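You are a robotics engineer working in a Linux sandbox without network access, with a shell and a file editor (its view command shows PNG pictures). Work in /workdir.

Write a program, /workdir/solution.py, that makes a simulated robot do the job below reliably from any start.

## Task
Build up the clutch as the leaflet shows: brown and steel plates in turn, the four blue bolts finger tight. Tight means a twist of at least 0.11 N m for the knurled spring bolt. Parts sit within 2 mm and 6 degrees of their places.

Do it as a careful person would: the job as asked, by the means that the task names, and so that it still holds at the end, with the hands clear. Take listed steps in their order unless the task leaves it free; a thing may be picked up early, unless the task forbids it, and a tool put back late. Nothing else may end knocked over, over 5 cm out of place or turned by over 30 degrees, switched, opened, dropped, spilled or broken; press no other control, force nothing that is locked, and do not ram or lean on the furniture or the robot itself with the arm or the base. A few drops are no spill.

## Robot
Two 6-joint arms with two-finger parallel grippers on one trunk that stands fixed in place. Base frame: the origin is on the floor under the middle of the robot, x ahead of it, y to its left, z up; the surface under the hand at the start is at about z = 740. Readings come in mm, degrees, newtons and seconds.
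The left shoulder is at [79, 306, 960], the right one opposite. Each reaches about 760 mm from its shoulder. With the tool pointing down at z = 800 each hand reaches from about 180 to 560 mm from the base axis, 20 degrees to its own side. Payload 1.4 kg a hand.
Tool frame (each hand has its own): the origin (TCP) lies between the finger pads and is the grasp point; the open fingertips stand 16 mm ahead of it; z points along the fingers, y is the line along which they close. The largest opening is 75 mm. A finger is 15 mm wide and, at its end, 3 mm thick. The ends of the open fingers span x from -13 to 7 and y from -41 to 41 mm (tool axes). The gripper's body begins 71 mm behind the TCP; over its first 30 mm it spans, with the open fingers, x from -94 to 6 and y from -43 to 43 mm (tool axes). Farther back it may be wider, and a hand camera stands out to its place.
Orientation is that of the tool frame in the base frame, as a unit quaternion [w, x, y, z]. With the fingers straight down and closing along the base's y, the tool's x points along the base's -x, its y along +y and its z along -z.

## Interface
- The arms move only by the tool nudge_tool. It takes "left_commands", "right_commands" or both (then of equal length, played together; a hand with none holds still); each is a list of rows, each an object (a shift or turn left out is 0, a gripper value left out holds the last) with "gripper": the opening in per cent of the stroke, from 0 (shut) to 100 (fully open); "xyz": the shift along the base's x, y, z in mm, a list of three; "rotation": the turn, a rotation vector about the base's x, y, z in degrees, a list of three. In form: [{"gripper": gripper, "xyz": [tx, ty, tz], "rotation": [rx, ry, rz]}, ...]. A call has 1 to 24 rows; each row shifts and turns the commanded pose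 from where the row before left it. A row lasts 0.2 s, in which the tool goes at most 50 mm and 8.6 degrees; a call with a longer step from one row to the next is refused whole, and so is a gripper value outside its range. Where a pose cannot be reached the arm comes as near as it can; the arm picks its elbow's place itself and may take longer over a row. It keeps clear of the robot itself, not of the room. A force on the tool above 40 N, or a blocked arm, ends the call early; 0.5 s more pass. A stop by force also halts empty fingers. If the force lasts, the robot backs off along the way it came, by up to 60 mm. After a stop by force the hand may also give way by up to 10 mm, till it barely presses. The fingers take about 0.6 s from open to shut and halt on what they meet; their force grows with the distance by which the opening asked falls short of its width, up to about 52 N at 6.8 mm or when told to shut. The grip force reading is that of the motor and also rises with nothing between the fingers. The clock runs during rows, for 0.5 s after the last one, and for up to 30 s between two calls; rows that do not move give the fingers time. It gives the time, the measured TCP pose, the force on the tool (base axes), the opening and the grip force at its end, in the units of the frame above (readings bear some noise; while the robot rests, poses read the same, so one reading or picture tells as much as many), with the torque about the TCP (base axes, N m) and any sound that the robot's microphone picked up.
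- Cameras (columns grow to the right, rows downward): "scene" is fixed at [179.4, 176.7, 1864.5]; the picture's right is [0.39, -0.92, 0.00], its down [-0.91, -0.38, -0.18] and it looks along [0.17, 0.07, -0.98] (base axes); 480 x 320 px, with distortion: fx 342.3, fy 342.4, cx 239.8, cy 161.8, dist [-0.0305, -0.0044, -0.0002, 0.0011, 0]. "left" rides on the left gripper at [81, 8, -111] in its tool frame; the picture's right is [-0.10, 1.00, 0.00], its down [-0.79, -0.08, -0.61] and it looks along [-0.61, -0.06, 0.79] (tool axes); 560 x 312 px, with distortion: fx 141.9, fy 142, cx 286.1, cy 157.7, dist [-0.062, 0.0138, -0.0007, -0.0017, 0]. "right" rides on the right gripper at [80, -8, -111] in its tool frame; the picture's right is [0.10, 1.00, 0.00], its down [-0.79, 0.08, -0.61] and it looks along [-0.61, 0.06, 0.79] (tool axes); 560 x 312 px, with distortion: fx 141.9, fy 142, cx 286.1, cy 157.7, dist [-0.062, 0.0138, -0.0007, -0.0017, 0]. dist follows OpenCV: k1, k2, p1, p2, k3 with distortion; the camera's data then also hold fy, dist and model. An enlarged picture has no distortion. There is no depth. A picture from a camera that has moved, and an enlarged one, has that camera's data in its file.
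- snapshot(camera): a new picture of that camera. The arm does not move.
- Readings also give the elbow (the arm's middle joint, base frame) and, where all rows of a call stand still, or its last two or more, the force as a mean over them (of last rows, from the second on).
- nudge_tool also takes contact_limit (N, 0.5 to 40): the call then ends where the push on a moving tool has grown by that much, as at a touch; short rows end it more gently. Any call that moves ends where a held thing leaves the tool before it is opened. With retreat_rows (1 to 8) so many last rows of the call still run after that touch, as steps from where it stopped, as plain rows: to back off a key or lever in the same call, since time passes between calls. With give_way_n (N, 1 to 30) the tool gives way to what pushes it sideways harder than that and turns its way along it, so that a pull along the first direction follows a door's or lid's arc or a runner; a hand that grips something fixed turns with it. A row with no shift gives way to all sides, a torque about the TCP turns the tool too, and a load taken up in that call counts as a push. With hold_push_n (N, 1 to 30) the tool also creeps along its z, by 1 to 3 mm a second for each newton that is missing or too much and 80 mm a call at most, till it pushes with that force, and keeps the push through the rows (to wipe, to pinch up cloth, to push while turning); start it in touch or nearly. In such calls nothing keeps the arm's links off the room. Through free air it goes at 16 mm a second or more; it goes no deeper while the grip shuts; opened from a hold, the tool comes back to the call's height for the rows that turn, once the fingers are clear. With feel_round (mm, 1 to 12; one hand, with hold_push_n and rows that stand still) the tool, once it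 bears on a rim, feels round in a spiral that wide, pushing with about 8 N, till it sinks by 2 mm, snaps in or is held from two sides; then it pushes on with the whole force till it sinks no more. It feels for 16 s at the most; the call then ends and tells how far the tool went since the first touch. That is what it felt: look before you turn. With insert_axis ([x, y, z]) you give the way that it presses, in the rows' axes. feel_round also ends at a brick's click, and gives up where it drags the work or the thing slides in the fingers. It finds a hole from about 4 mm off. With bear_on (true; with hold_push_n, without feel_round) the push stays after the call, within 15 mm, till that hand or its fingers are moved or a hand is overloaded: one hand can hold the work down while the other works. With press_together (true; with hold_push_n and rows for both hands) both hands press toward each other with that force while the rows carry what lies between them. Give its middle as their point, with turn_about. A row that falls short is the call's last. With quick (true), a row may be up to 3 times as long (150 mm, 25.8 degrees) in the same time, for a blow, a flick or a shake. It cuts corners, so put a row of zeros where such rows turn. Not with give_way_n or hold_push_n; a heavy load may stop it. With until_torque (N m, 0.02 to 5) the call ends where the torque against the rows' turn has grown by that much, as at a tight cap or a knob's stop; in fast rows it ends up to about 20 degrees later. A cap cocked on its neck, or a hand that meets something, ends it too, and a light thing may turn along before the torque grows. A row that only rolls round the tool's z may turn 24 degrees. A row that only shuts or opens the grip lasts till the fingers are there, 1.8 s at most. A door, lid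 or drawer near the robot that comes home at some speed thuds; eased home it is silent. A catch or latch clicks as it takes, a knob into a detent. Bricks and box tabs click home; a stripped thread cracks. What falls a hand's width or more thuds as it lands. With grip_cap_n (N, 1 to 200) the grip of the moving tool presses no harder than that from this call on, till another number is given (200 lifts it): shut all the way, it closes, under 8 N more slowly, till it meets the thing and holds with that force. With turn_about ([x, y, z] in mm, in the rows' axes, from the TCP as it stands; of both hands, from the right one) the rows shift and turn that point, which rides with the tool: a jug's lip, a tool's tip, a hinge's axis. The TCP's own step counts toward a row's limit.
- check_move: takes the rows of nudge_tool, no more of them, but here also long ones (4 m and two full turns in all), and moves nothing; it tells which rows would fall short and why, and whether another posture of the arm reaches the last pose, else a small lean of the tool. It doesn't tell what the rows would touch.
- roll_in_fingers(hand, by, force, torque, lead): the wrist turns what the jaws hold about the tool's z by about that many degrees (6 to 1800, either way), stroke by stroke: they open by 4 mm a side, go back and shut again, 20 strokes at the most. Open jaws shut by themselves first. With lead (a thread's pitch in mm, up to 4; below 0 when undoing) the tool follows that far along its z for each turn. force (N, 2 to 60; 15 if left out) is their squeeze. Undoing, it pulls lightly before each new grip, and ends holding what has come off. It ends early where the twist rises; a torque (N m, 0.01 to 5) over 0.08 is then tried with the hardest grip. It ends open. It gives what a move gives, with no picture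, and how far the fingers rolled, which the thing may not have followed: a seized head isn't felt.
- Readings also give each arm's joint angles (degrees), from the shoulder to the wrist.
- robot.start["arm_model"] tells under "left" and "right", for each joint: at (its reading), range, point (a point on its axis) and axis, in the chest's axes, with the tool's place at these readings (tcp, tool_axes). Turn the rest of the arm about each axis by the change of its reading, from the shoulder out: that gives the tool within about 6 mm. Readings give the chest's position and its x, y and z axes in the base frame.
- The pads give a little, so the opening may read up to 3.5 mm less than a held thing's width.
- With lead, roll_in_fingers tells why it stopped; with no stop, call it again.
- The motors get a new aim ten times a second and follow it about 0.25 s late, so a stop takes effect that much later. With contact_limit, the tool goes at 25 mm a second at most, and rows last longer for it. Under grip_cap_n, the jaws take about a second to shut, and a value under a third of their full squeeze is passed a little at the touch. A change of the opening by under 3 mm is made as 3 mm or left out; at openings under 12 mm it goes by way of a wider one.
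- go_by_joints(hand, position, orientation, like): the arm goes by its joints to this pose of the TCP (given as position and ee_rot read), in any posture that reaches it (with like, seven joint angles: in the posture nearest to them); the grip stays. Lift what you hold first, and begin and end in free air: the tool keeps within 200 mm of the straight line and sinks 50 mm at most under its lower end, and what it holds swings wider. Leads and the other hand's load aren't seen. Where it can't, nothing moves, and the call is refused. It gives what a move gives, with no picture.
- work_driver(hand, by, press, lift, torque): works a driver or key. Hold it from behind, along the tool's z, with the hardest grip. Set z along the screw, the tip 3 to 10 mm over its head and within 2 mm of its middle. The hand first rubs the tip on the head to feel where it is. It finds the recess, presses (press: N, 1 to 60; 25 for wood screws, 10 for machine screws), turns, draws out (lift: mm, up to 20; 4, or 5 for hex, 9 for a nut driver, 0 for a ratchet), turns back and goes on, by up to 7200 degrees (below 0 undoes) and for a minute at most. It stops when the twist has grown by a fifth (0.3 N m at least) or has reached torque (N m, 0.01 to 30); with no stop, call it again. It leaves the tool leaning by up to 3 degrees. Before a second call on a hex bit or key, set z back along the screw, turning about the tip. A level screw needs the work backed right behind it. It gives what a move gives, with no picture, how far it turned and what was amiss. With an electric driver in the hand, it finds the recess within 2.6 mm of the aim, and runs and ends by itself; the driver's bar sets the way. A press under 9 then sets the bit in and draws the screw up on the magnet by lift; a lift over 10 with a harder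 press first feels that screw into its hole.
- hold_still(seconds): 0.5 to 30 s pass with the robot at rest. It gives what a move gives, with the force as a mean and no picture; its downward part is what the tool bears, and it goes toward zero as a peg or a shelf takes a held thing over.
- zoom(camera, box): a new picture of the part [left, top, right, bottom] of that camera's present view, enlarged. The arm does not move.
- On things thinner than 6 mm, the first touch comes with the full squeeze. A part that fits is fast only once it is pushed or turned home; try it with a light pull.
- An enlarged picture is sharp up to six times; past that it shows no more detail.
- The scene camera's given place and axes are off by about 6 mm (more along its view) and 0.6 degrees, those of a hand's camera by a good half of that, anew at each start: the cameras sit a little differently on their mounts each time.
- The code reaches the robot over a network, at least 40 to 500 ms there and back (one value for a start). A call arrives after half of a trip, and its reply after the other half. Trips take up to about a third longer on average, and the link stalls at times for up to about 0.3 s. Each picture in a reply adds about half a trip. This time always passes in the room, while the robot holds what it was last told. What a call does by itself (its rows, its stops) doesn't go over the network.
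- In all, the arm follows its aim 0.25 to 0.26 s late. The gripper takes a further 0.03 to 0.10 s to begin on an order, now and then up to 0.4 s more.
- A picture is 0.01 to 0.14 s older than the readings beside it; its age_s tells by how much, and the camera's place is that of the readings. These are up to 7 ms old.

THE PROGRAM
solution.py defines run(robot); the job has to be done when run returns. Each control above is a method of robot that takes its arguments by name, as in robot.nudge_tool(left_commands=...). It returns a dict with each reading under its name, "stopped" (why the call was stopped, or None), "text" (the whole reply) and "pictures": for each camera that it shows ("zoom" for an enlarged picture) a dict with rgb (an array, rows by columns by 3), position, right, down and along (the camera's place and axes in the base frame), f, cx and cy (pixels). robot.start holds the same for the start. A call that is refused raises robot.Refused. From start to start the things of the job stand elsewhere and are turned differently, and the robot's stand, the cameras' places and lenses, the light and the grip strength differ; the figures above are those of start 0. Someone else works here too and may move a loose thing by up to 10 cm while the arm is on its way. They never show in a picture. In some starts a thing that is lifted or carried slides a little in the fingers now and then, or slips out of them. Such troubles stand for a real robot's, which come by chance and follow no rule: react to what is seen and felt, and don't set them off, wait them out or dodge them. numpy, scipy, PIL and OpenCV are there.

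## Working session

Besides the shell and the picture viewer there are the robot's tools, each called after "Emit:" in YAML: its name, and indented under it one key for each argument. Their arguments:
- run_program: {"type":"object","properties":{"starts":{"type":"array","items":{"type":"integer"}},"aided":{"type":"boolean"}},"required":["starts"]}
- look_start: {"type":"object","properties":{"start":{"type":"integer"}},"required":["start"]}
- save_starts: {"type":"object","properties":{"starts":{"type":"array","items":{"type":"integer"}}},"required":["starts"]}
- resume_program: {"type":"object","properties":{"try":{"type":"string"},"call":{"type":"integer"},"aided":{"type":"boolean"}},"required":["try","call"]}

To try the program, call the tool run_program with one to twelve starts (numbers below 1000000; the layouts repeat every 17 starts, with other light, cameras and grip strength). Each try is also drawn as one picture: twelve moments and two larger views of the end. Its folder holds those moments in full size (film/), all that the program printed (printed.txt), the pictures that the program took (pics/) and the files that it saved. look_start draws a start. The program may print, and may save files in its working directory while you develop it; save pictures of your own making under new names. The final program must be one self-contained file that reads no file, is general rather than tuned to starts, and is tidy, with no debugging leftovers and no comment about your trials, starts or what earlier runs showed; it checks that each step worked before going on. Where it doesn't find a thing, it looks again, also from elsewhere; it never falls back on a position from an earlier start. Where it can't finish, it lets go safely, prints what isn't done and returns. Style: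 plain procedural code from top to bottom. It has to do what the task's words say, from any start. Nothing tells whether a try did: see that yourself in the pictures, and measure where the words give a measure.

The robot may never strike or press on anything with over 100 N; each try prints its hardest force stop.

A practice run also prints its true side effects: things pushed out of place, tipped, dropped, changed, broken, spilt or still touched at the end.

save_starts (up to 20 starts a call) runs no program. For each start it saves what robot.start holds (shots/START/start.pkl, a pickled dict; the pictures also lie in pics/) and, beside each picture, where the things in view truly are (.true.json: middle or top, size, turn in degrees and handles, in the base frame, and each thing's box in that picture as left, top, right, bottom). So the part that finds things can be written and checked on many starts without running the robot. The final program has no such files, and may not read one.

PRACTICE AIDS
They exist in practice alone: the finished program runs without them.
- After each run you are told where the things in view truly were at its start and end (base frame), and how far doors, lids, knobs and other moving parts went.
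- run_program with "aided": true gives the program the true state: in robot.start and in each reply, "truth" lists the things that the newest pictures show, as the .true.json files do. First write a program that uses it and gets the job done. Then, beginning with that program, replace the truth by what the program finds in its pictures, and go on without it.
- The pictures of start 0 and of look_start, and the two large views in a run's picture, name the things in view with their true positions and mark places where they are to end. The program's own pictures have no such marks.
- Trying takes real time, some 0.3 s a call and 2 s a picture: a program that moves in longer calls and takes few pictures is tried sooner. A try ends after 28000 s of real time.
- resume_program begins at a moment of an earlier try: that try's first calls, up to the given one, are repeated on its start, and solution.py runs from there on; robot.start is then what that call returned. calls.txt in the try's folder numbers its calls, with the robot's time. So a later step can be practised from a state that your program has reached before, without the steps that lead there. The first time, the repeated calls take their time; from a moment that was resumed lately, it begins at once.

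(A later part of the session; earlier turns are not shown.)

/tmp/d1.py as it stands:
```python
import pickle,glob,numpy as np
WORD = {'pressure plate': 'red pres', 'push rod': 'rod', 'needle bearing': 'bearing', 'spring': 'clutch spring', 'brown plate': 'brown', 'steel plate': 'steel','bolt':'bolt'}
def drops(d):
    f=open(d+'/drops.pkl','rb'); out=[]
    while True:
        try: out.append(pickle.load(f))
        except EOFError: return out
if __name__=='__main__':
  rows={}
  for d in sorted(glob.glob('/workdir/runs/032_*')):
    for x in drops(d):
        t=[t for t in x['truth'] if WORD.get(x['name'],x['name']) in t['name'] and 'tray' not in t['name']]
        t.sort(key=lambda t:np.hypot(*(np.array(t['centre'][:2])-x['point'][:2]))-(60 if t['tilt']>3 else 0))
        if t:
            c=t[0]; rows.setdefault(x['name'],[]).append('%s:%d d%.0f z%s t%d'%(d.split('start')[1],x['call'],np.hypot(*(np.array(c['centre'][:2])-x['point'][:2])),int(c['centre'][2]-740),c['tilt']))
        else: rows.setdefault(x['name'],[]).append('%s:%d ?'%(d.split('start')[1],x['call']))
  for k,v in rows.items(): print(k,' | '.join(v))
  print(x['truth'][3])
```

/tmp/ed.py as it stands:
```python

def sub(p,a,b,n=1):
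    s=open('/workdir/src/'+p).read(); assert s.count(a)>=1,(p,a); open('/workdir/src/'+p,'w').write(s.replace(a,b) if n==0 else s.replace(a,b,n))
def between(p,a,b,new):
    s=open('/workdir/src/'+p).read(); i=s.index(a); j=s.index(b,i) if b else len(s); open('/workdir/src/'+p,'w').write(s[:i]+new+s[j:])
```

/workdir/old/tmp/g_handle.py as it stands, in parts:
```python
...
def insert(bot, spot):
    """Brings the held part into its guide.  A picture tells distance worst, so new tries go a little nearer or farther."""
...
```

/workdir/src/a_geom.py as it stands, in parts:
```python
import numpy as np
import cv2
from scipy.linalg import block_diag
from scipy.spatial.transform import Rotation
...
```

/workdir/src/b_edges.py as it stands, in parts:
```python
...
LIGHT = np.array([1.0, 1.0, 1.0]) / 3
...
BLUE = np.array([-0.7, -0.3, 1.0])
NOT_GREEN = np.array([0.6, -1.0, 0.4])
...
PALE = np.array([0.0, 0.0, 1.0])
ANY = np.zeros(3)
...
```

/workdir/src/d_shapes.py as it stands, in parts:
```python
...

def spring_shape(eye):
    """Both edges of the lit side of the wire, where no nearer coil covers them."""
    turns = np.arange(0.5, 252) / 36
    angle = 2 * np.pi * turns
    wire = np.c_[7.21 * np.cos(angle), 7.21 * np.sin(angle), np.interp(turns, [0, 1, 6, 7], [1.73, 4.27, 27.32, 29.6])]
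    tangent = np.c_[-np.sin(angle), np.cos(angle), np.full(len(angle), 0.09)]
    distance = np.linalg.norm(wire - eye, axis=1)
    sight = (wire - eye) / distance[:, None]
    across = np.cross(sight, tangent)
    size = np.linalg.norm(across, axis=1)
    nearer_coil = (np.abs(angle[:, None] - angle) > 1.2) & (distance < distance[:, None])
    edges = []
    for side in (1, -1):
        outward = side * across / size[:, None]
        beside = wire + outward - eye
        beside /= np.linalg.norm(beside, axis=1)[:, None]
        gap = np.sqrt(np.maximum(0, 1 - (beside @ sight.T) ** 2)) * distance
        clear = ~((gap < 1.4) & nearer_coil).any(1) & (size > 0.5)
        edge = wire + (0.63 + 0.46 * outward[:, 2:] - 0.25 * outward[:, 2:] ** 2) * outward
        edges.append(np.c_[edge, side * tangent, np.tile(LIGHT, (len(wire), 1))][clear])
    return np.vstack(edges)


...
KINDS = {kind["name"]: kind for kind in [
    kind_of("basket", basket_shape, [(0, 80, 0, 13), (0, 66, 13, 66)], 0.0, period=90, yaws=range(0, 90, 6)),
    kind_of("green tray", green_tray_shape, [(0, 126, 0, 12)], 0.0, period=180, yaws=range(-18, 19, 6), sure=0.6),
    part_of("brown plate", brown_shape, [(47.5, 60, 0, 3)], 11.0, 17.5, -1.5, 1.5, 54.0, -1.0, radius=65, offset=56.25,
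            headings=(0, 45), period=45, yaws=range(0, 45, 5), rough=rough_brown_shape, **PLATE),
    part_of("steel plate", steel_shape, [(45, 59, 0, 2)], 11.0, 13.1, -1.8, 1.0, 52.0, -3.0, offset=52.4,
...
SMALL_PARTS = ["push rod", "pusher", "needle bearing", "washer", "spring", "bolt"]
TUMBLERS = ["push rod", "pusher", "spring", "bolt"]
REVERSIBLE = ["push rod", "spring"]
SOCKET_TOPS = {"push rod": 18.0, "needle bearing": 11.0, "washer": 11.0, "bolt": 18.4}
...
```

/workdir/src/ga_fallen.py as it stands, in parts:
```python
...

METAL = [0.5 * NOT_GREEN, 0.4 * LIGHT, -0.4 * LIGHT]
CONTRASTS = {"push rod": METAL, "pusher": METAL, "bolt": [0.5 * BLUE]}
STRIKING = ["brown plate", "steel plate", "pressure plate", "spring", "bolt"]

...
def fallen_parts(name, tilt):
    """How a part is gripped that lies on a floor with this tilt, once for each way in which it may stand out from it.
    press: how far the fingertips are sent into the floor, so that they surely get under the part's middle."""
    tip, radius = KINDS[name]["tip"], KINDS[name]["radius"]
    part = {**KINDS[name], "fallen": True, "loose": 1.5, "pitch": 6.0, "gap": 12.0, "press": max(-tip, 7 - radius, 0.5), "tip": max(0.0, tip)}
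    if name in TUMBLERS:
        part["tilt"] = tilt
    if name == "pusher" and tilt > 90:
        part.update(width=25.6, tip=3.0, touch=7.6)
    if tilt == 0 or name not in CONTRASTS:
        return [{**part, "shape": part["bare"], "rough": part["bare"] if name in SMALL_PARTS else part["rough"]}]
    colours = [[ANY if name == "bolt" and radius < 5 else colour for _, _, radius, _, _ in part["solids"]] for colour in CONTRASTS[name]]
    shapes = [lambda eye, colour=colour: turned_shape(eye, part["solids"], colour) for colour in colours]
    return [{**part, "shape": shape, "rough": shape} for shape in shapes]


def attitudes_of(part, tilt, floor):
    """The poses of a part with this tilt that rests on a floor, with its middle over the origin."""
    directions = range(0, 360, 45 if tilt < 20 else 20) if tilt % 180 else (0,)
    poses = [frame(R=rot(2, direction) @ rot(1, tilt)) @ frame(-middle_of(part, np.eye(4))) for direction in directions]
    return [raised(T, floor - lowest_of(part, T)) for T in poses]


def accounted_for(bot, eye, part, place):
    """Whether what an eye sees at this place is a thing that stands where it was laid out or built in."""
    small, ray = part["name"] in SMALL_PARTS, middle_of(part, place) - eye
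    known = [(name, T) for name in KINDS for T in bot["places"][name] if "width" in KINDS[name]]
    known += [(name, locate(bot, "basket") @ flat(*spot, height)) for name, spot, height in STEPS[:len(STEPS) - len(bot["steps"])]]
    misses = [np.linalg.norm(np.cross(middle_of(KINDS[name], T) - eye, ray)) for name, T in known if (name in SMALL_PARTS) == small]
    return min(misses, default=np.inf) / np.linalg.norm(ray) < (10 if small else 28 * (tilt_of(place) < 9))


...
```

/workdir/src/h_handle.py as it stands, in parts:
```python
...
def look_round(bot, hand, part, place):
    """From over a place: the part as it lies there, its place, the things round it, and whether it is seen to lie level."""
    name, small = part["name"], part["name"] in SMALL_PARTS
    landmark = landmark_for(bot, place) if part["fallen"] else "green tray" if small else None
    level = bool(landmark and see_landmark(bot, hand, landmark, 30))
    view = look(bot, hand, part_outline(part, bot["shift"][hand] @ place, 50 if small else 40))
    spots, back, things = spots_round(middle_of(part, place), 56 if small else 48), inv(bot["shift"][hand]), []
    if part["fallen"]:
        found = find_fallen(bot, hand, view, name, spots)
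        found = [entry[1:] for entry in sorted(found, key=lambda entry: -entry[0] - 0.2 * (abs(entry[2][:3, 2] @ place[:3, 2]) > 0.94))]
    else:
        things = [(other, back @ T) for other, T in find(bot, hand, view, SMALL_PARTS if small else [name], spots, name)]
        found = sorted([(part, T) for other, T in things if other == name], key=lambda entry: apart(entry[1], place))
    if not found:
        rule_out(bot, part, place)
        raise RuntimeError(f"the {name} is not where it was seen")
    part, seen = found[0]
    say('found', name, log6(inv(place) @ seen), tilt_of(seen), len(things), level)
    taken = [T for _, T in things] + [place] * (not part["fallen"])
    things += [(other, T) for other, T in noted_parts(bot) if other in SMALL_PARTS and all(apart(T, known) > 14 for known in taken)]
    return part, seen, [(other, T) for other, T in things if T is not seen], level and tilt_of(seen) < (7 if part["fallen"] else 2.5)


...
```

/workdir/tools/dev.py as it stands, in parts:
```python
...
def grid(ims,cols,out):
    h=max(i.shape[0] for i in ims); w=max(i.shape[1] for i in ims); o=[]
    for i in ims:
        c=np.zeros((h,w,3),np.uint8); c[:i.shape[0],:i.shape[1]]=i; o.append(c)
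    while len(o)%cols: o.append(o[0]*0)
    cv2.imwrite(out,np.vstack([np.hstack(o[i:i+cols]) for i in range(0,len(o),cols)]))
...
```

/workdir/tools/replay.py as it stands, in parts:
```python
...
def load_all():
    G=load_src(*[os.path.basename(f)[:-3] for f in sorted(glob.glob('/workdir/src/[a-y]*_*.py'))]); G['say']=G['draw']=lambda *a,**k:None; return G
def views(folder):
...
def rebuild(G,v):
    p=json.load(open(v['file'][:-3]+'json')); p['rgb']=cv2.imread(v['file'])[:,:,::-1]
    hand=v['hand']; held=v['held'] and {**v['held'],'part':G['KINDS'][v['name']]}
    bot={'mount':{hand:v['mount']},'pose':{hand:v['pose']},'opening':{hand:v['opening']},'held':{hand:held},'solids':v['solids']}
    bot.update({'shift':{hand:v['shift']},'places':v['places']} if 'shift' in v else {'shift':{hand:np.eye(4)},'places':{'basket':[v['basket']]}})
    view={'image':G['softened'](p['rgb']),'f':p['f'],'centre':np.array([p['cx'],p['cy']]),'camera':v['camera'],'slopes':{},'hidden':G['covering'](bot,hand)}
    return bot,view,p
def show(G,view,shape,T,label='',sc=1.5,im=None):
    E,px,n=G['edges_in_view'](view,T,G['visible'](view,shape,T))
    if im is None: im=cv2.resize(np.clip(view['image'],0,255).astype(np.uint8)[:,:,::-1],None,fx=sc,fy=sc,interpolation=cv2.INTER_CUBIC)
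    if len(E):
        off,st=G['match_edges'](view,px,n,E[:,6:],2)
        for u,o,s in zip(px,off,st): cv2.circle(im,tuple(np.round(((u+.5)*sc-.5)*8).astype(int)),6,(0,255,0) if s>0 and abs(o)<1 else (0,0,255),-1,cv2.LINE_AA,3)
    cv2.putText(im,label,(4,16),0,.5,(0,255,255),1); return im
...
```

View /tmp/a.png

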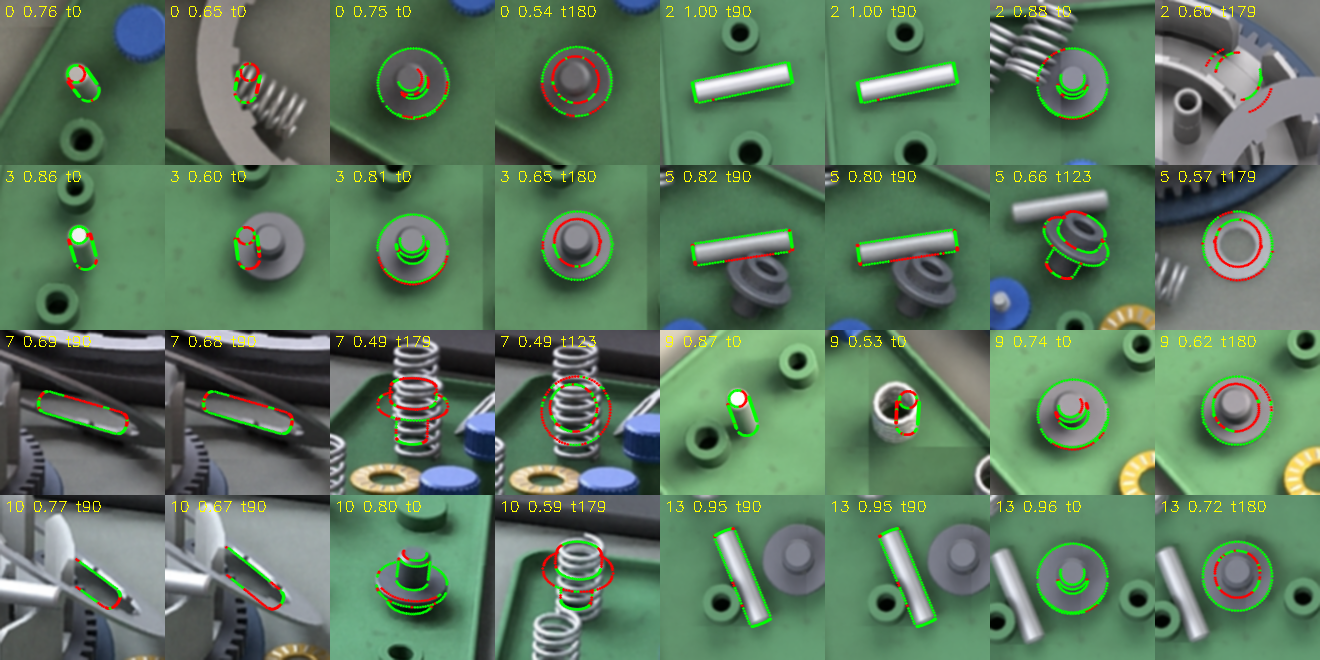

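```bash
cd /workdir; export OMP_NUM_THREADS=1 OPENBLAS_NUM_THREADS=1; (python3 /tmp/d5.py "spring" /tmp/a.png "cv2.setNumThreads(1)" > /tmp/o1.txt &  python3 /tmp/d5.py "bolt,washer" /tmp/b.png "cv2.setNumThreads(1)" > /tmp/o2.txt; wait); cat /tmp/o1.txt /tmp/o2.txt | cut -c1-100; python3 -c "
import cv2,numpy as np
a,b=cv2.imread('/tmp/a.png'),cv2.imread('/tmp/b.png'); cv2.imwrite('/tmp/a.png',np.vstack([a,b[:660]]))"
```

```text
0 spring 158/351 14s 0.59[T90 z+2]t90 0.57[T90 z+2]t90 0.56(350,210,19)t0 0.52[T0 z+0]t0
0 spring 194/351 14s 0.58[T90 z+2]t90 0.57[T90 z+3]t90 0.55(350,210,19)t0 0.52[T0 z+0]t0
2 spring 189/351 13s 0.58[T0 z+0]t0 0.58[T90 z+0]t90 0.57[T92 z-9]t90 0.57(447,-11,18)t0
2 spring 135/351 12s 0.58(447,-11,19)t0 0.58[T90 z+0]t90 0.58[T0 z+0]t0 0.58[T92 z-9]t90
3 spring 162/351 11s 0.63[T0 z+0]t0 0.54[T180 z-1]t0 0.27(524,189,10)t90 0.26(515,189,11)t90
3 spring 152/351 11s 0.62[T0 z+0]t0 0.58[T0 z-1]t0 0.55[T180 z-1]t0 0.30(529,90,58)t90
5 spring 172/351 13s 0.67[T90 z+1]t90 0.67[T90 z+2]t90 0.66[T90 z+0]t90 0.36[T0 z+0]t0
5 spring 125/351 11s 0.68[T90 z+1]t90 0.67[T90 z+1]t90 0.58[T90 z+2]t90 0.35(340,249,18)t0
7 spring 208/351 10s 0.78[T0 z-1]t0 0.76[T0 z+0]t0 0.39(529,-15,11)t90 0.36(565,143,55)t90
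7 spring 259/351 13s 0.76[T0 z-1]t0 0.76[T0 z+0]t0 0.64[T0 z+0]t0 0.38(319,21,11)t90
9 spring 183/351 12s 0.57[T0 z+0]t0 0.56(472,101,18)t0 0.55[T0 z+0]t0 0.30[T0 z-7]t90
9 spring 179/351 8s 0.57[T0 z+0]t0 0.55[T0 z+0]t0 0.54(472,101,18)t0 0.29(639,134,58)t90
10 spring 179/351 6s 0.85[T0 z+0]t0 0.84[T0 z+0]t0 0.81[T0 z+2]t0 0.45(341,-3,10)t90
10 spring 188/351 6s 0.85[T0 z-1]t0 0.84[T0 z+0]t0 0.78(339,21,19)t0 0.41(347,28,10)t90
13 spring 111/351 8s 0.60[T0 z+0]t0 0.60[T0 z-1]t0 0.48[T138 z+16]t0 0.30(311,85,15)t0
13 spring 68/351 7s 0.59[T0 z+0]t0 0.59[T0 z-1]t0 0.44[T138 z+17]t0 0.29[T0 z-1]t0
0 bolt 181/351 6s 0.81(364,259,16)t180 0.77(346,230,14)t0 0.74(326,371,16)t0 0.66(319,319,16)t0
0 bolt 183/351 8s 0.83(364,259,16)t180 0.77(346,230,14)t0 0.66(319,319,16)t0 0.55(501,224,56)t90
0 washer 191/351 6s 0.93[T39 z-6]t27 0.93[T39 z+0]t28 0.88(280,327,8)t2 0.80[T39 z+3]t37
2 bolt 195/351 7s 1.00(395,80,16)t0 0.99(393,27,15)t0 0.87(390,-24,15)t0 0.62(533,117,14)t90
2 bolt 139/351 5s 1.00(395,80,16)t0 1.00(393,27,15)t0 0.84(390,-24,15)t0 0.63(524,116,54)t90
2 washer 166/351 5s 1.00[T180 z-5]t4 0.93[T180 z+1]t20 0.93[T180 z+3]t22 0.81(436,77,3)t5
3 bolt 132/351 5s 0.71(529,5,11)t90 0.52(415,177,14)t90 0.51(445,180,14)t90 0.42(463,191,15)t180
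3 bolt 128/351 5s 0.72(529,5,11)t90 0.53(445,180,14)t90 0.51(415,177,14)t90 0.36(533,12,14)t180
3 washer 115/351 3s 1.00[T180 z+0]t3 0.93[T180 z+7]t43 0.89[T180 z+4]t42 0.49(368,196,8)t50
5 bolt 170/351 5s 0.90(297,189,15)t0 0.81(275,309,16)t180 0.72(301,268,16)t180 0.55(506,182,57)t90
5 bolt 160/351 4s 0.93(297,189,15)t0 0.81(275,309,16)t180 0.73(301,268,16)t180 0.52(413,260,59)t90
5 washer 134/351 5s 0.99[T180 z-2]t7 0.93[T180 z+3]t32 0.93[T180 z+7]t33 0.46(399,203,10)t30
7 bolt 213/351 5s 0.53(491,145,57)t90 0.50(497,160,56)t90 0.41(503,129,58)t90 0.37(495,139,59)t180
7 bolt 250/351 7s 0.90(361,131,16)t0 0.89(361,78,16)t0 0.87(361,24,15)t0 0.54(372,-6,11)t90
7 washer 264/351 6s 0.54(484,11,10)t21 0.52(413,124,3)t12 0.46(312,29,11)t47 0.42(312,22,10)t35
9 bolt 192/351 6s 0.80(416,94,16)t0 0.77(415,146,16)t0 0.60(469,187,14)t90 0.55(512,153,58)t90
9 bolt 168/351 6s 0.81(416,94,16)t0 0.79(415,146,16)t0 0.58(469,187,14)t90 0.53(481,213,11)t90
9 washer 174/351 5s 0.93[T153 z-4]t24 0.93[T153 z+2]t34 0.93[T153 z+5]t35 0.89(381,196,6)t3
10 bolt 147/342 5s 0.82(322,128,12)t90 0.82(294,72,16)t0 0.77(325,178,16)t180 0.75(326,175,13)t90
10 bolt 184/351 5s 0.83(294,72,16)t0 0.80(294,19,16)t0 0.77(325,178,16)t180 0.75(326,177,14)t90
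10 washer 158/351 5s 1.00[T180 z-1]t2 0.62(428,35,11)t34 0.59(337,5,16)t38 0.58(343,-24,5)t9
13 bolt 81/351 4s 0.81(400,9,16)t180 0.66(424,66,10)t90 0.62(535,105,57)t90 0.53(419,66,15)t0
13 bolt 105/351 4s 0.82(400,9,16)t180 0.67(548,106,10)t90 0.65(424,66,10)t90 0.54(418,66,16)t0
13 washer 63/351 2s 0.91(369,56,7)t5 0.84(368,56,13)t14 0.80(368,56,12)t18 0.16(579,73,12)t49
```

View /tmp/a.png

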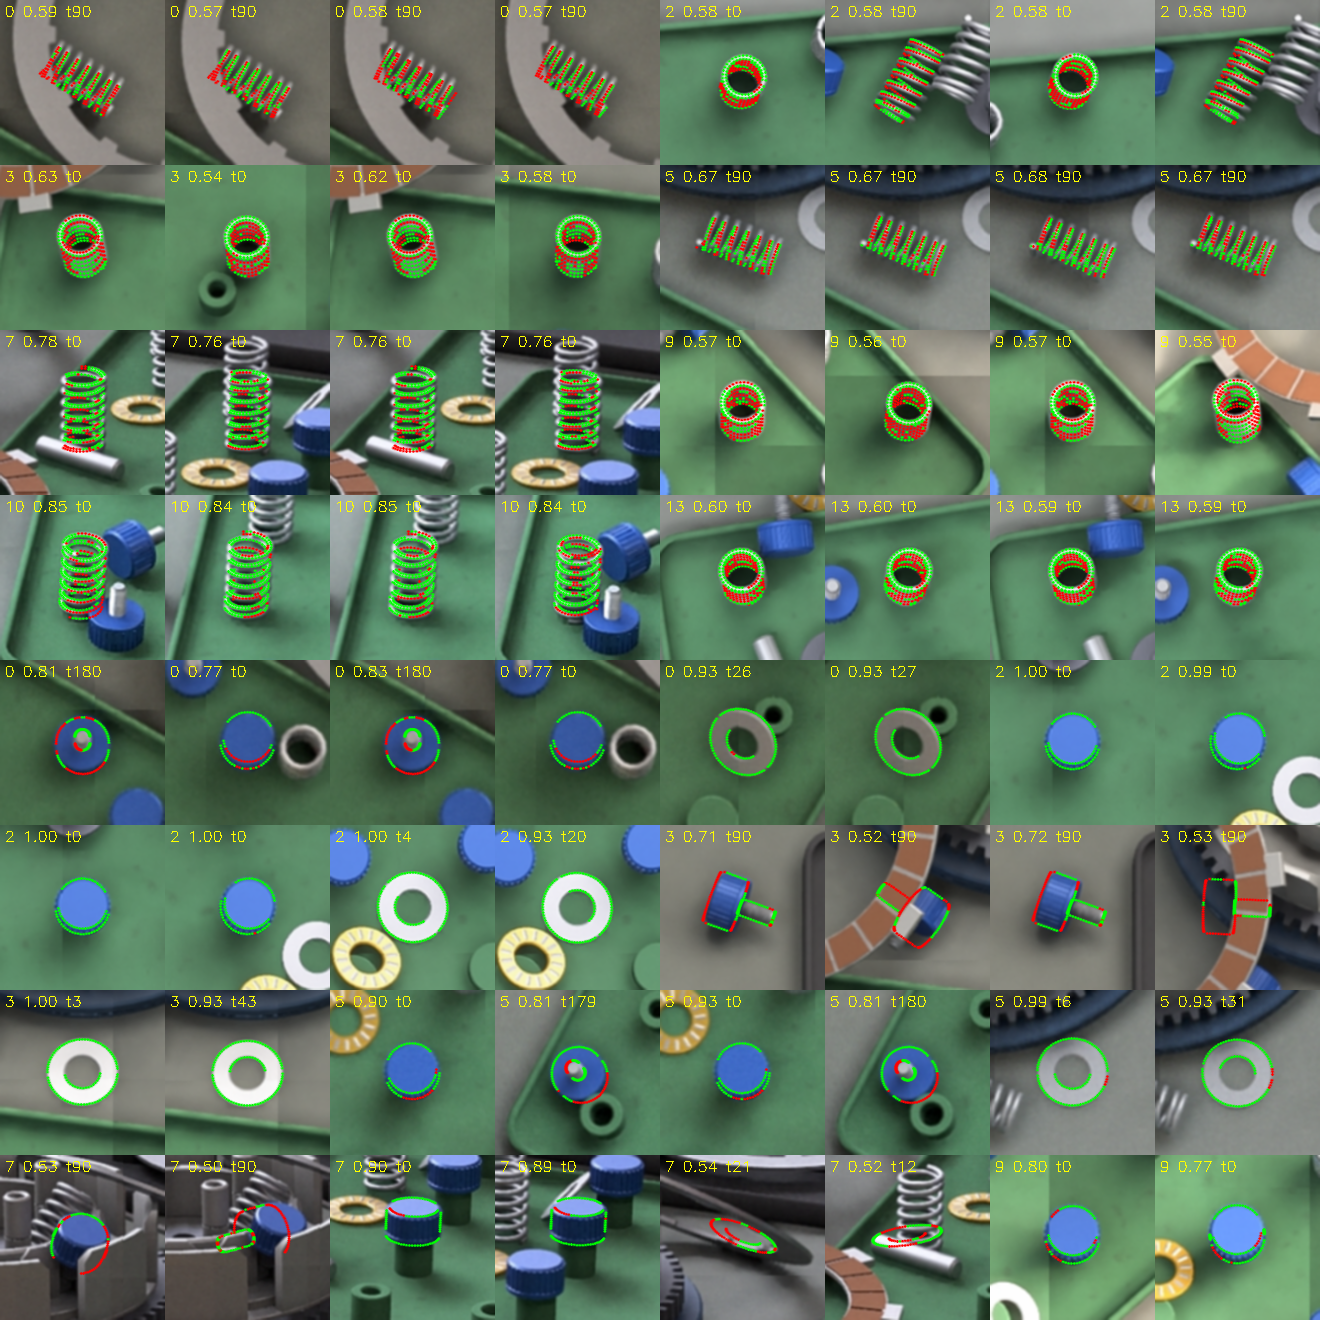

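```bash
cd /workdir; cat > /tmp/d6.py <<'E'
import sys; sys.path.insert(0,'/workdir/tools')
from replay import *
G=load_all(); ims=[]
if len(sys.argv)>2: exec(sys.argv[2],G)
G['accounted_for']=lambda *a: False
CASES=[(8,'bolt',(442,205),[87,89,91]),(8,'bolt',(441,204),[116,118,120]),(10,'bolt',(368,269),[99,101,103]),(10,'bolt',(363,264),[147,150,152,154,156,158]),(14,'bolt',(463,89),[89,92,94,96,98]),
 (8,'bolt',(454,459),[175]),(14,'bolt',(482,345),[149]),(14,'bolt',(487,347),[152]),(1,'push rod',(410,226),[123,126]),(6,'spring',(402,208),[175,177,179,183]),(6,'spring',(450,395),[223,225,227,229,231]),(6,'spring',(436,510),[276])]
for s,name,xy,calls in CASES:
    if name not in sys.argv[1]: continue
    V={v['call']:v for v in views('/workdir/runs/033_start%d'%s)}
    bot,view,_=rebuild(G,V[calls[0]]); bot['places']={**{k:[] for k in G['KINDS']},**bot['places']}; out=[]; G['say']=lambda *a: out.append(a[4])
    r=G['find_fallen'](bot,'left',view,name,G['spots_round'](xy,40)); print(s,name,calls[0],' '.join('%.2f(%d,%d,%d)t%d'%(a,*b,c) for a,b,c in out[0]),end=' | ')
    if not r: print(); continue
    _,part,place=r[0]; sh=bot['shift']['left']; pose=sh@place
    for c in calls:
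        bot,view,_=rebuild(G,V[c]); ex=G['with_tilt'](pose,sh[:3,2],part['tilt'])
        pose,share=G['search'](view,part['shape'],pose,G['resting'](ex,5,0.6,3),7,enough=0.9,expected=ex)
        tips=G['fingertips'](bot['pose']['left'],30)[:,2].min()
        print('%.2f d%.0f t%.0f h%.0f'%(share,np.linalg.norm((pose-ex)[:3,3]),G['tilt_of'](G['inv'](sh)@pose),tips-G['lowest_of'](part,pose)),end=', ')
        p=G['close_up'](view,G['middle_of'](part,pose),22,0.22); ims.append(cv2.flip(show(G,p,part['shape'],pose,'',0.83),-1))
    print()
grid(ims,8,'/tmp/a.png')
E
python3 /tmp/d6.py "bolt,push rod,spring"
```

```text
8 bolt 87 0.72(441,206,12)t180 0.72(442,204,10)t90 0.42(452,205,12)t90 0.39(441,165,12)t0 | 0.77 d6 t180 h75, 0.77 d8 t180 h31, 0.76 d4 t179 h0, 
8 bolt 116 0.72(441,204,12)t180 0.44(446,201,13)t90 0.36(469,201,10)t90 0.36(436,192,16)t0 | 0.77 d7 t180 h75, 0.62 d8 t180 h32, 0.43 d10 t180 h4, 
10 bolt 99 0.70(369,271,10)t90 0.67(380,275,13)t90 0.49(375,273,16)t180 0.42(369,271,12)t0 | 0.74 d5 t90 h73, 0.72 d10 t91 h23, 0.37 d7 t90 h8, 
10 bolt 147 0.65(361,264,14)t90 0.39(370,267,16)t0 0.32(368,264,12)t180 -0.01(374,270,10)t90 | 0.71 d2 t90 h66, 0.60 d3 t91 h32, 0.68 d9 t89 h26, 0.71 d12 t91 h20, 0.68 d7 t90 h24, 0.76 d4 t90 h21, 
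14 bolt 89 0.93(462,88,10)t90 0.79(463,89,12)t180 0.38(498,62,13)t90 | 0.95 d5 t90 h65, 0.38 d11 t90 h29, 0.38 d10 t90 h23, 0.46 d12 t90 h5, 0.48 d5 t90 h7, 
8 bolt 175 0.88(454,460,14)t90 -0.10(454,455,12)t0 | 0.88 d2 t90 h69, 
14 bolt 149 0.69(483,345,13)t90 0.20(486,335,12)t0 | 0.69 d0 t90 h67, 
14 bolt 152 0.77(483,347,10)t90 0.47(483,343,12)t180 0.45(479,344,12)t0 | 0.76 d1 t90 h64, 
1 push rod 123 0.69(412,224,22)t0 0.55(416,227,6)t90 0.55(415,228,8)t90 0.52(401,231,22)t0 | 0.60 d1 t1 h85, 0.27 d8 t1 h45, 
6 spring 175 0.74(402,208,12)t90 0.68(401,208,12)t90 0.55(401,208,10)t90 0.18(370,187,19)t0 | 0.76 d2 t90 h63, 0.63 d2 t89 h27, 0.52 d0 t90 h0, 0.52 d1 t90 h0, 
6 spring 223 0.59(451,396,12)t90 0.58(452,394,12)t90 0.41(463,389,8)t90 0.05(453,393,15)t0 | 0.54 d3 t90 h62, 0.62 d2 t91 h31, 0.65 d3 t90 h24, 0.47 d4 t90 h3, 0.52 d4 t91 h16, 
6 spring 276 0.50(437,514,12)t90 0.49(436,509,12)t90 0.43(434,515,12)t90 0.37(436,506,16)t0 | 0.46 d6 t91 h61, 
```

View /tmp/a.png

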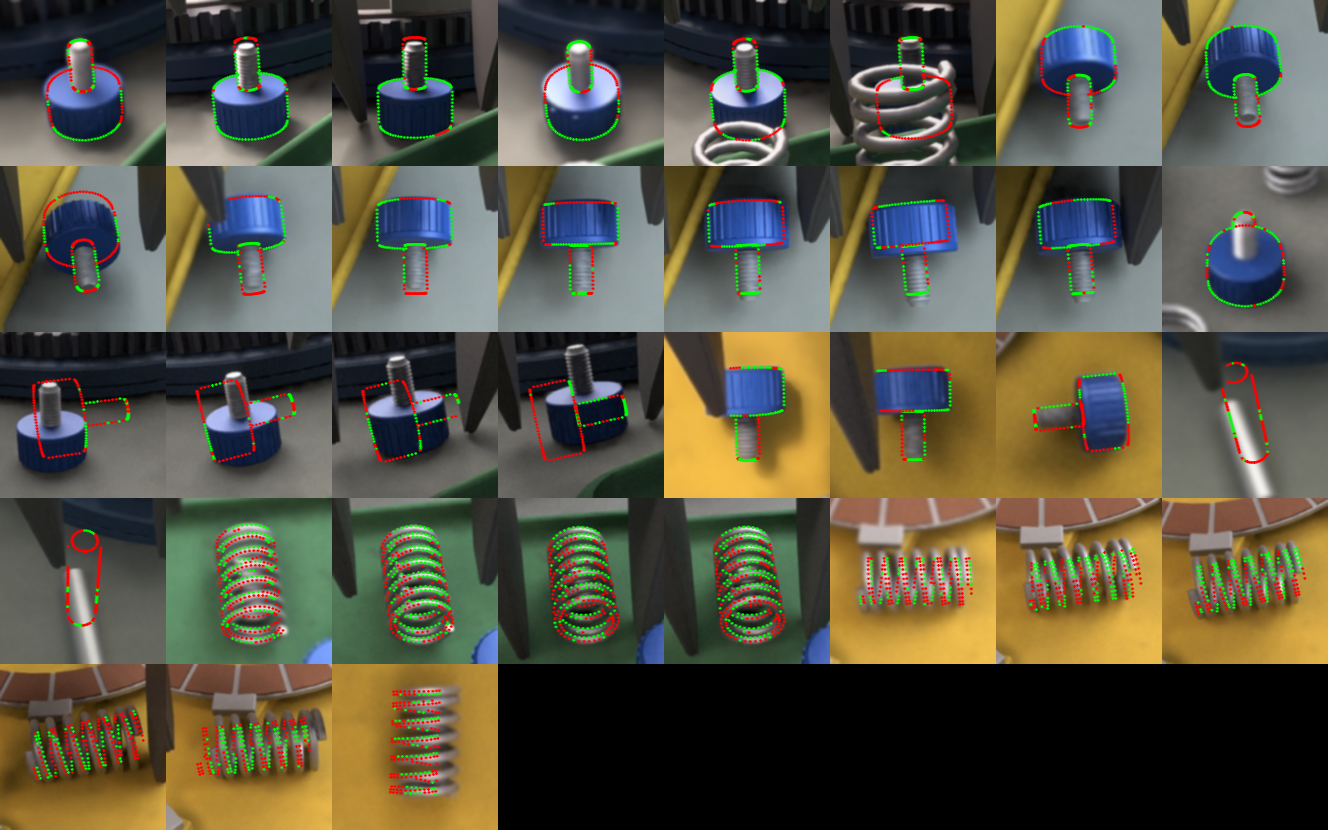

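```bash
cd /workdir; cat > /tmp/e2.py <<'E'
exec(open('/tmp/ed.py').read())
sub('d_shapes.py','''def spring_shape(eye):
    """Both edges of the lit side of the wire, where no nearer coil covers them."""''','''def spring_shape(eye, lying=False):
    """Both edges of the lit side of the wire, where no nearer coil covers them."""''')
sub('d_shapes.py','''        edge = wire + (0.63 + 0.46 * outward[:, 2:] - 0.25 * outward[:, 2:] ** 2) * outward
        edges.append(np.c_[edge, side * tangent, np.tile(LIGHT, (len(wire), 1))][clear])''','''        edge = wire + (0.8 if lying else 0.63 + 0.46 * outward[:, 2:] - 0.25 * outward[:, 2:] ** 2) * outward
        edges.append(np.c_[edge, side * tangent, np.tile(PALE if lying else LIGHT, (len(wire), 1))][clear])''')
between('ga_fallen.py','METAL = [','STRIKING','''METAL = [0.5 * NOT_GREEN, 0.4 * PALE, -0.4 * LIGHT]
ROD_GLEAM = [((0, 0), 0, 2.9, 0.4, 35.6)]
BOLT_BODY = [((0, 0), 0, 3.0, -12.2, 0), ((0, 0), 0, 9.9, 0, 10.5)]
TUMBLED_SHAPES = {
    "push rod": [partial(turned_shape, solids=KINDS["push rod"]["solids"], colours=[colour]) for colour in METAL[:2]]
    + [partial(turned_shape, solids=ROD_GLEAM, colours=[0.4 * LIGHT])],
    "pusher": [partial(turned_shape, solids=KINDS["pusher"]["solids"], colours=[colour] * 3) for colour in METAL],
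    "spring": [partial(spring_shape, lying=True)],
    "bolt": [partial(turned_shape, solids=BOLT_BODY, colours=[ANY, 0.5 * BLUE])]}
''')
between('ga_fallen.py','    if tilt == 0 or name not in CONTRASTS','def attitudes_of','''    if tilt == 0 or name not in TUMBLED_SHAPES:
        return [{**part, "shape": part["bare"], "rough": part["bare"] if name in SMALL_PARTS else part["rough"]}]
    return [{**part, "shape": shape, "rough": shape} for shape in TUMBLED_SHAPES[name]]


''')
sub('ga_fallen.py','in TUMBLERS','in TUMBLED_SHAPES',0)
sub('d_shapes.py','TUMBLERS = ["push rod", "pusher", "spring", "bolt"]\n','')
sub('a_geom.py','import numpy as np\nimport cv2\n','from functools import partial\n\nimport cv2\nimport numpy as np\n')
sub('h_handle.py','-entry[0] - 0.2 * (abs(entry[2][:3, 2] @ place[:3, 2]) > 0.94)','-entry[0] - 0.25 * same_attitude(name, entry[2], place)')
sub('ga_fallen.py','def accounted_for(','''def same_attitude(name, A, B):
    cosine = A[:3, 2] @ B[:3, 2]
    return (abs(cosine) if name in REVERSIBLE else cosine) > 0.94


def accounted_for(''')
E
python3 /tmp/e2.py; python3 /tmp/d6.py "bolt,push rod,spring"
```

```text
8 bolt 87 0.91(441,206,12)t180 0.66(441,205,10)t90 0.50(424,211,14)t90 0.49(474,199,16)t180 | 0.90 d0 t179 h71, 0.78 d3 t180 h31, 0.73 d5 t179 h0, 
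8 bolt 116 0.84(441,204,12)t180 0.54(450,201,14)t90 0.41(465,184,14)t90 0.37(480,190,14)t90 | 0.80 d2 t180 h71, 0.63 d3 t180 h31, 0.42 d3 t180 h1, 
10 bolt 99 0.90(368,271,12)t90 0.68(379,274,14)t90 0.42(369,271,12)t0 0.34(377,272,12)t180 | 0.91 d1 t91 h68, 0.77 d5 t91 h22, 0.36 d7 t90 h9, 
10 bolt 147 0.79(362,263,10)t90 0.50(374,268,10)t90 0.39(370,267,16)t0 0.31(368,264,12)t180 | 0.80 d2 t90 h70, 0.54 d3 t90 h33, 0.61 d1 t89 h18, 0.72 d9 t91 h9, 0.71 d9 t89 h15, 0.70 d3 t90 h17, 
14 bolt 89 0.95(463,90,12)t180 0.82(462,88,10)t90 0.38(503,55,14)t90 | 0.95 d1 t179 h63, 0.74 d7 t179 h37, 0.69 d3 t179 h27, 0.80 d1 t179 h1, 0.82 d1 t179 h1, 
8 bolt 175 0.73(454,460,14)t90 -0.10(454,455,12)t0 | 0.81 d10 t91 h61, 
14 bolt 149 0.69(483,345,14)t90 0.20(486,335,12)t0 | 0.69 d10 t89 h56, 
14 bolt 152 0.64(483,346,10)t90 0.45(479,344,12)t0 0.27(485,343,12)t180 | 0.67 d0 t90 h65, 
1 push rod 123 0.74(414,225,4)t90 0.69(412,224,22)t0 0.69(416,225,4)t90 0.55(416,227,6)t90 | 0.63 d16 t90 h103, 0.66 d7 t90 h60, 
6 spring 175 0.84(402,207,12)t90 0.82(402,208,12)t90 0.81(401,208,12)t90 0.18(370,187,19)t0 | 0.82 d3 t90 h63, 0.59 d1 t90 h26, 0.63 d1 t90 h1, 0.61 d1 t90 h0, 
6 spring 223 0.78(451,396,12)t90 0.76(452,395,12)t90 0.60(451,398,12)t90 0.05(453,393,15)t0 | 0.80 d2 t90 h63, 0.60 d1 t90 h31, 0.68 d1 t91 h24, 0.68 d4 t89 h2, 0.59 d3 t90 h15, 
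6 spring 276 0.77(436,510,12)t90 0.77(435,511,12)t90 0.53(432,514,12)t90 0.37(436,506,16)t0 | 0.78 d8 t90 h58, 
```

View /tmp/a.png

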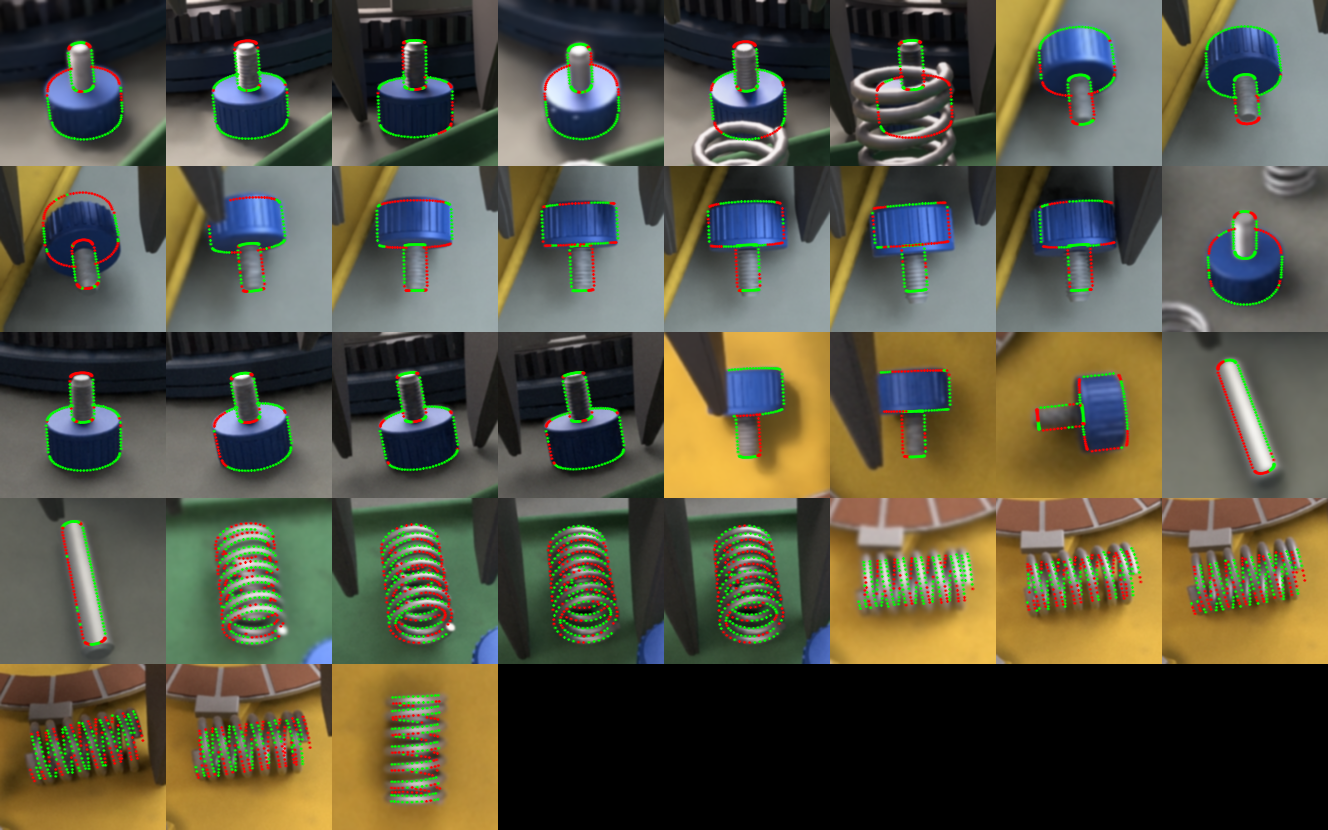

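```bash
cd /workdir; sed -i "s/G\['resting'\](ex,5,0.6,3)/G['resting'](ex,0.3,0.6,3)/" /tmp/d6.py; for w in "[-.35,-.15,.5]" "[-.6,-.3,.3]" "[-.6,-.3,.5]"; do echo $w; python3 /tmp/d6.py "bolt" "TUMBLED_SHAPES['bolt']=[partial(turned_shape,solids=[((0,0),0,2.85,-12.2,0),((0,0),0,9.9,0,10.5)],colours=[ANY,np.array($w)])]" | sed -e 's/([0-9,]*)//g' -e 's/ t[0-9]* / /g' | cut -c1-150; done
```

```text
[-.35,-.15,.5]
8 bolt 87 0.92t180 0.69t90 0.50t90 0.45t180 | 0.90 d0 h70, 0.79 d2 h32, 0.66 d2 h-1, 
8 bolt 116 0.90t180 0.54t90 0.41t90 0.36t90 | 0.87 d0 h70, 0.65 d1 h32, 0.42 d2 h1, 
10 bolt 99 0.91t90 0.70t90 0.42t0 0.08t180 | 0.93 d0 h67, 0.61 d3 h25, 0.31 d1 h4, 
10 bolt 147 0.80t90 0.49t90 0.39t0 0.34t180 | 0.83 d0 h68, 0.62 d2 h32, 0.59 d1 h17, 0.54 d1 h-0, 0.62 d1 h-3, 0.65 d0 h-3, 
14 bolt 89 0.95t180 0.82t90 0.47t90 | 0.96 d0 h62, 0.27 d3 h34, 0.53 d3 h25, 0.57 d1 h-1, 0.64 d1 h-2, 
8 bolt 175 0.80t90 0.42t180 -0.10t0 | 0.76 d1 h71, 
14 bolt 149 0.74t90 0.20t0 | 0.65 d0 h66, 
14 bolt 152 0.69t90 0.45t0 0.30t180 | 0.69 d0 h61, 
[-.6,-.3,.3]
8 bolt 87 0.73t180 0.60t180 0.53t90 0.52t90 | 0.73 d0 h70, 0.68 d2 h32, 0.45 d1 h-2, 
8 bolt 116 0.61t180 0.55t180 0.51t90 0.47t90 | 0.57 d0 h69, 0.37 d1 h32, 0.34 d0 h-2, 
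10 bolt 99 0.89t90 0.49t180 0.42t0 | 0.90 d0 h67, 0.55 d3 h25, 0.33 d2 h5, 
10 bolt 147 0.82t90 0.44t180 0.39t0 | 0.81 d0 h68, 0.61 d2 h32, 0.60 d1 h17, 0.70 d1 h-0, 0.60 d1 h-3, 0.62 d1 h-3, 
14 bolt 89 0.94t180 0.82t90 0.59t90 0.54t180 | 0.96 d0 h61, 0.35 d4 h34, 0.52 d1 h24, 0.58 d1 h-3, 0.56 d0 h-4, 
8 bolt 175 0.85t90 0.30t180 -0.10t0 | 0.78 d0 h71, 
14 bolt 149 0.62t90 0.48t180 0.20t0 | 0.58 d0 h66, 
14 bolt 152 0.69t90 0.45t180 0.45t0 | 0.75 d0 h61, 
[-.6,-.3,.5]
8 bolt 87 0.75t180 0.67t90 0.62t180 0.61t90 | 0.75 d0 h70, 0.79 d2 h32, 0.57 d2 h-1, 
8 bolt 116 0.77t180 0.70t90 0.55t180 0.52t90 | 0.79 d0 h69, 0.50 d1 h32, 0.42 d1 h-1, 
10 bolt 99 0.94t90 0.52t180 0.42t0 0.09t90 | 0.94 d0 h67, 0.60 d3 h25, 0.38 d2 h5, 
10 bolt 147 0.83t90 0.39t0 0.33t180 0.30t90 | 0.83 d0 h68, 0.61 d2 h32, 0.60 d1 h17, 0.64 d1 h-0, 0.56 d1 h-3, 0.58 d0 h-3, 
14 bolt 89 0.95t180 0.83t90 0.55t90 0.42t180 | 0.95 d0 h62, 0.36 d1 h31, 0.42 d1 h21, 0.51 d0 h-6, 0.50 d3 h-4, 
8 bolt 175 0.83t90 0.25t180 -0.10t0 | 0.75 d0 h71, 
14 bolt 149 0.64t90 0.20t0 | 0.65 d0 h66, 
14 bolt 152 0.69t90 0.46t180 0.45t0 | 0.76 d0 h61, 
```

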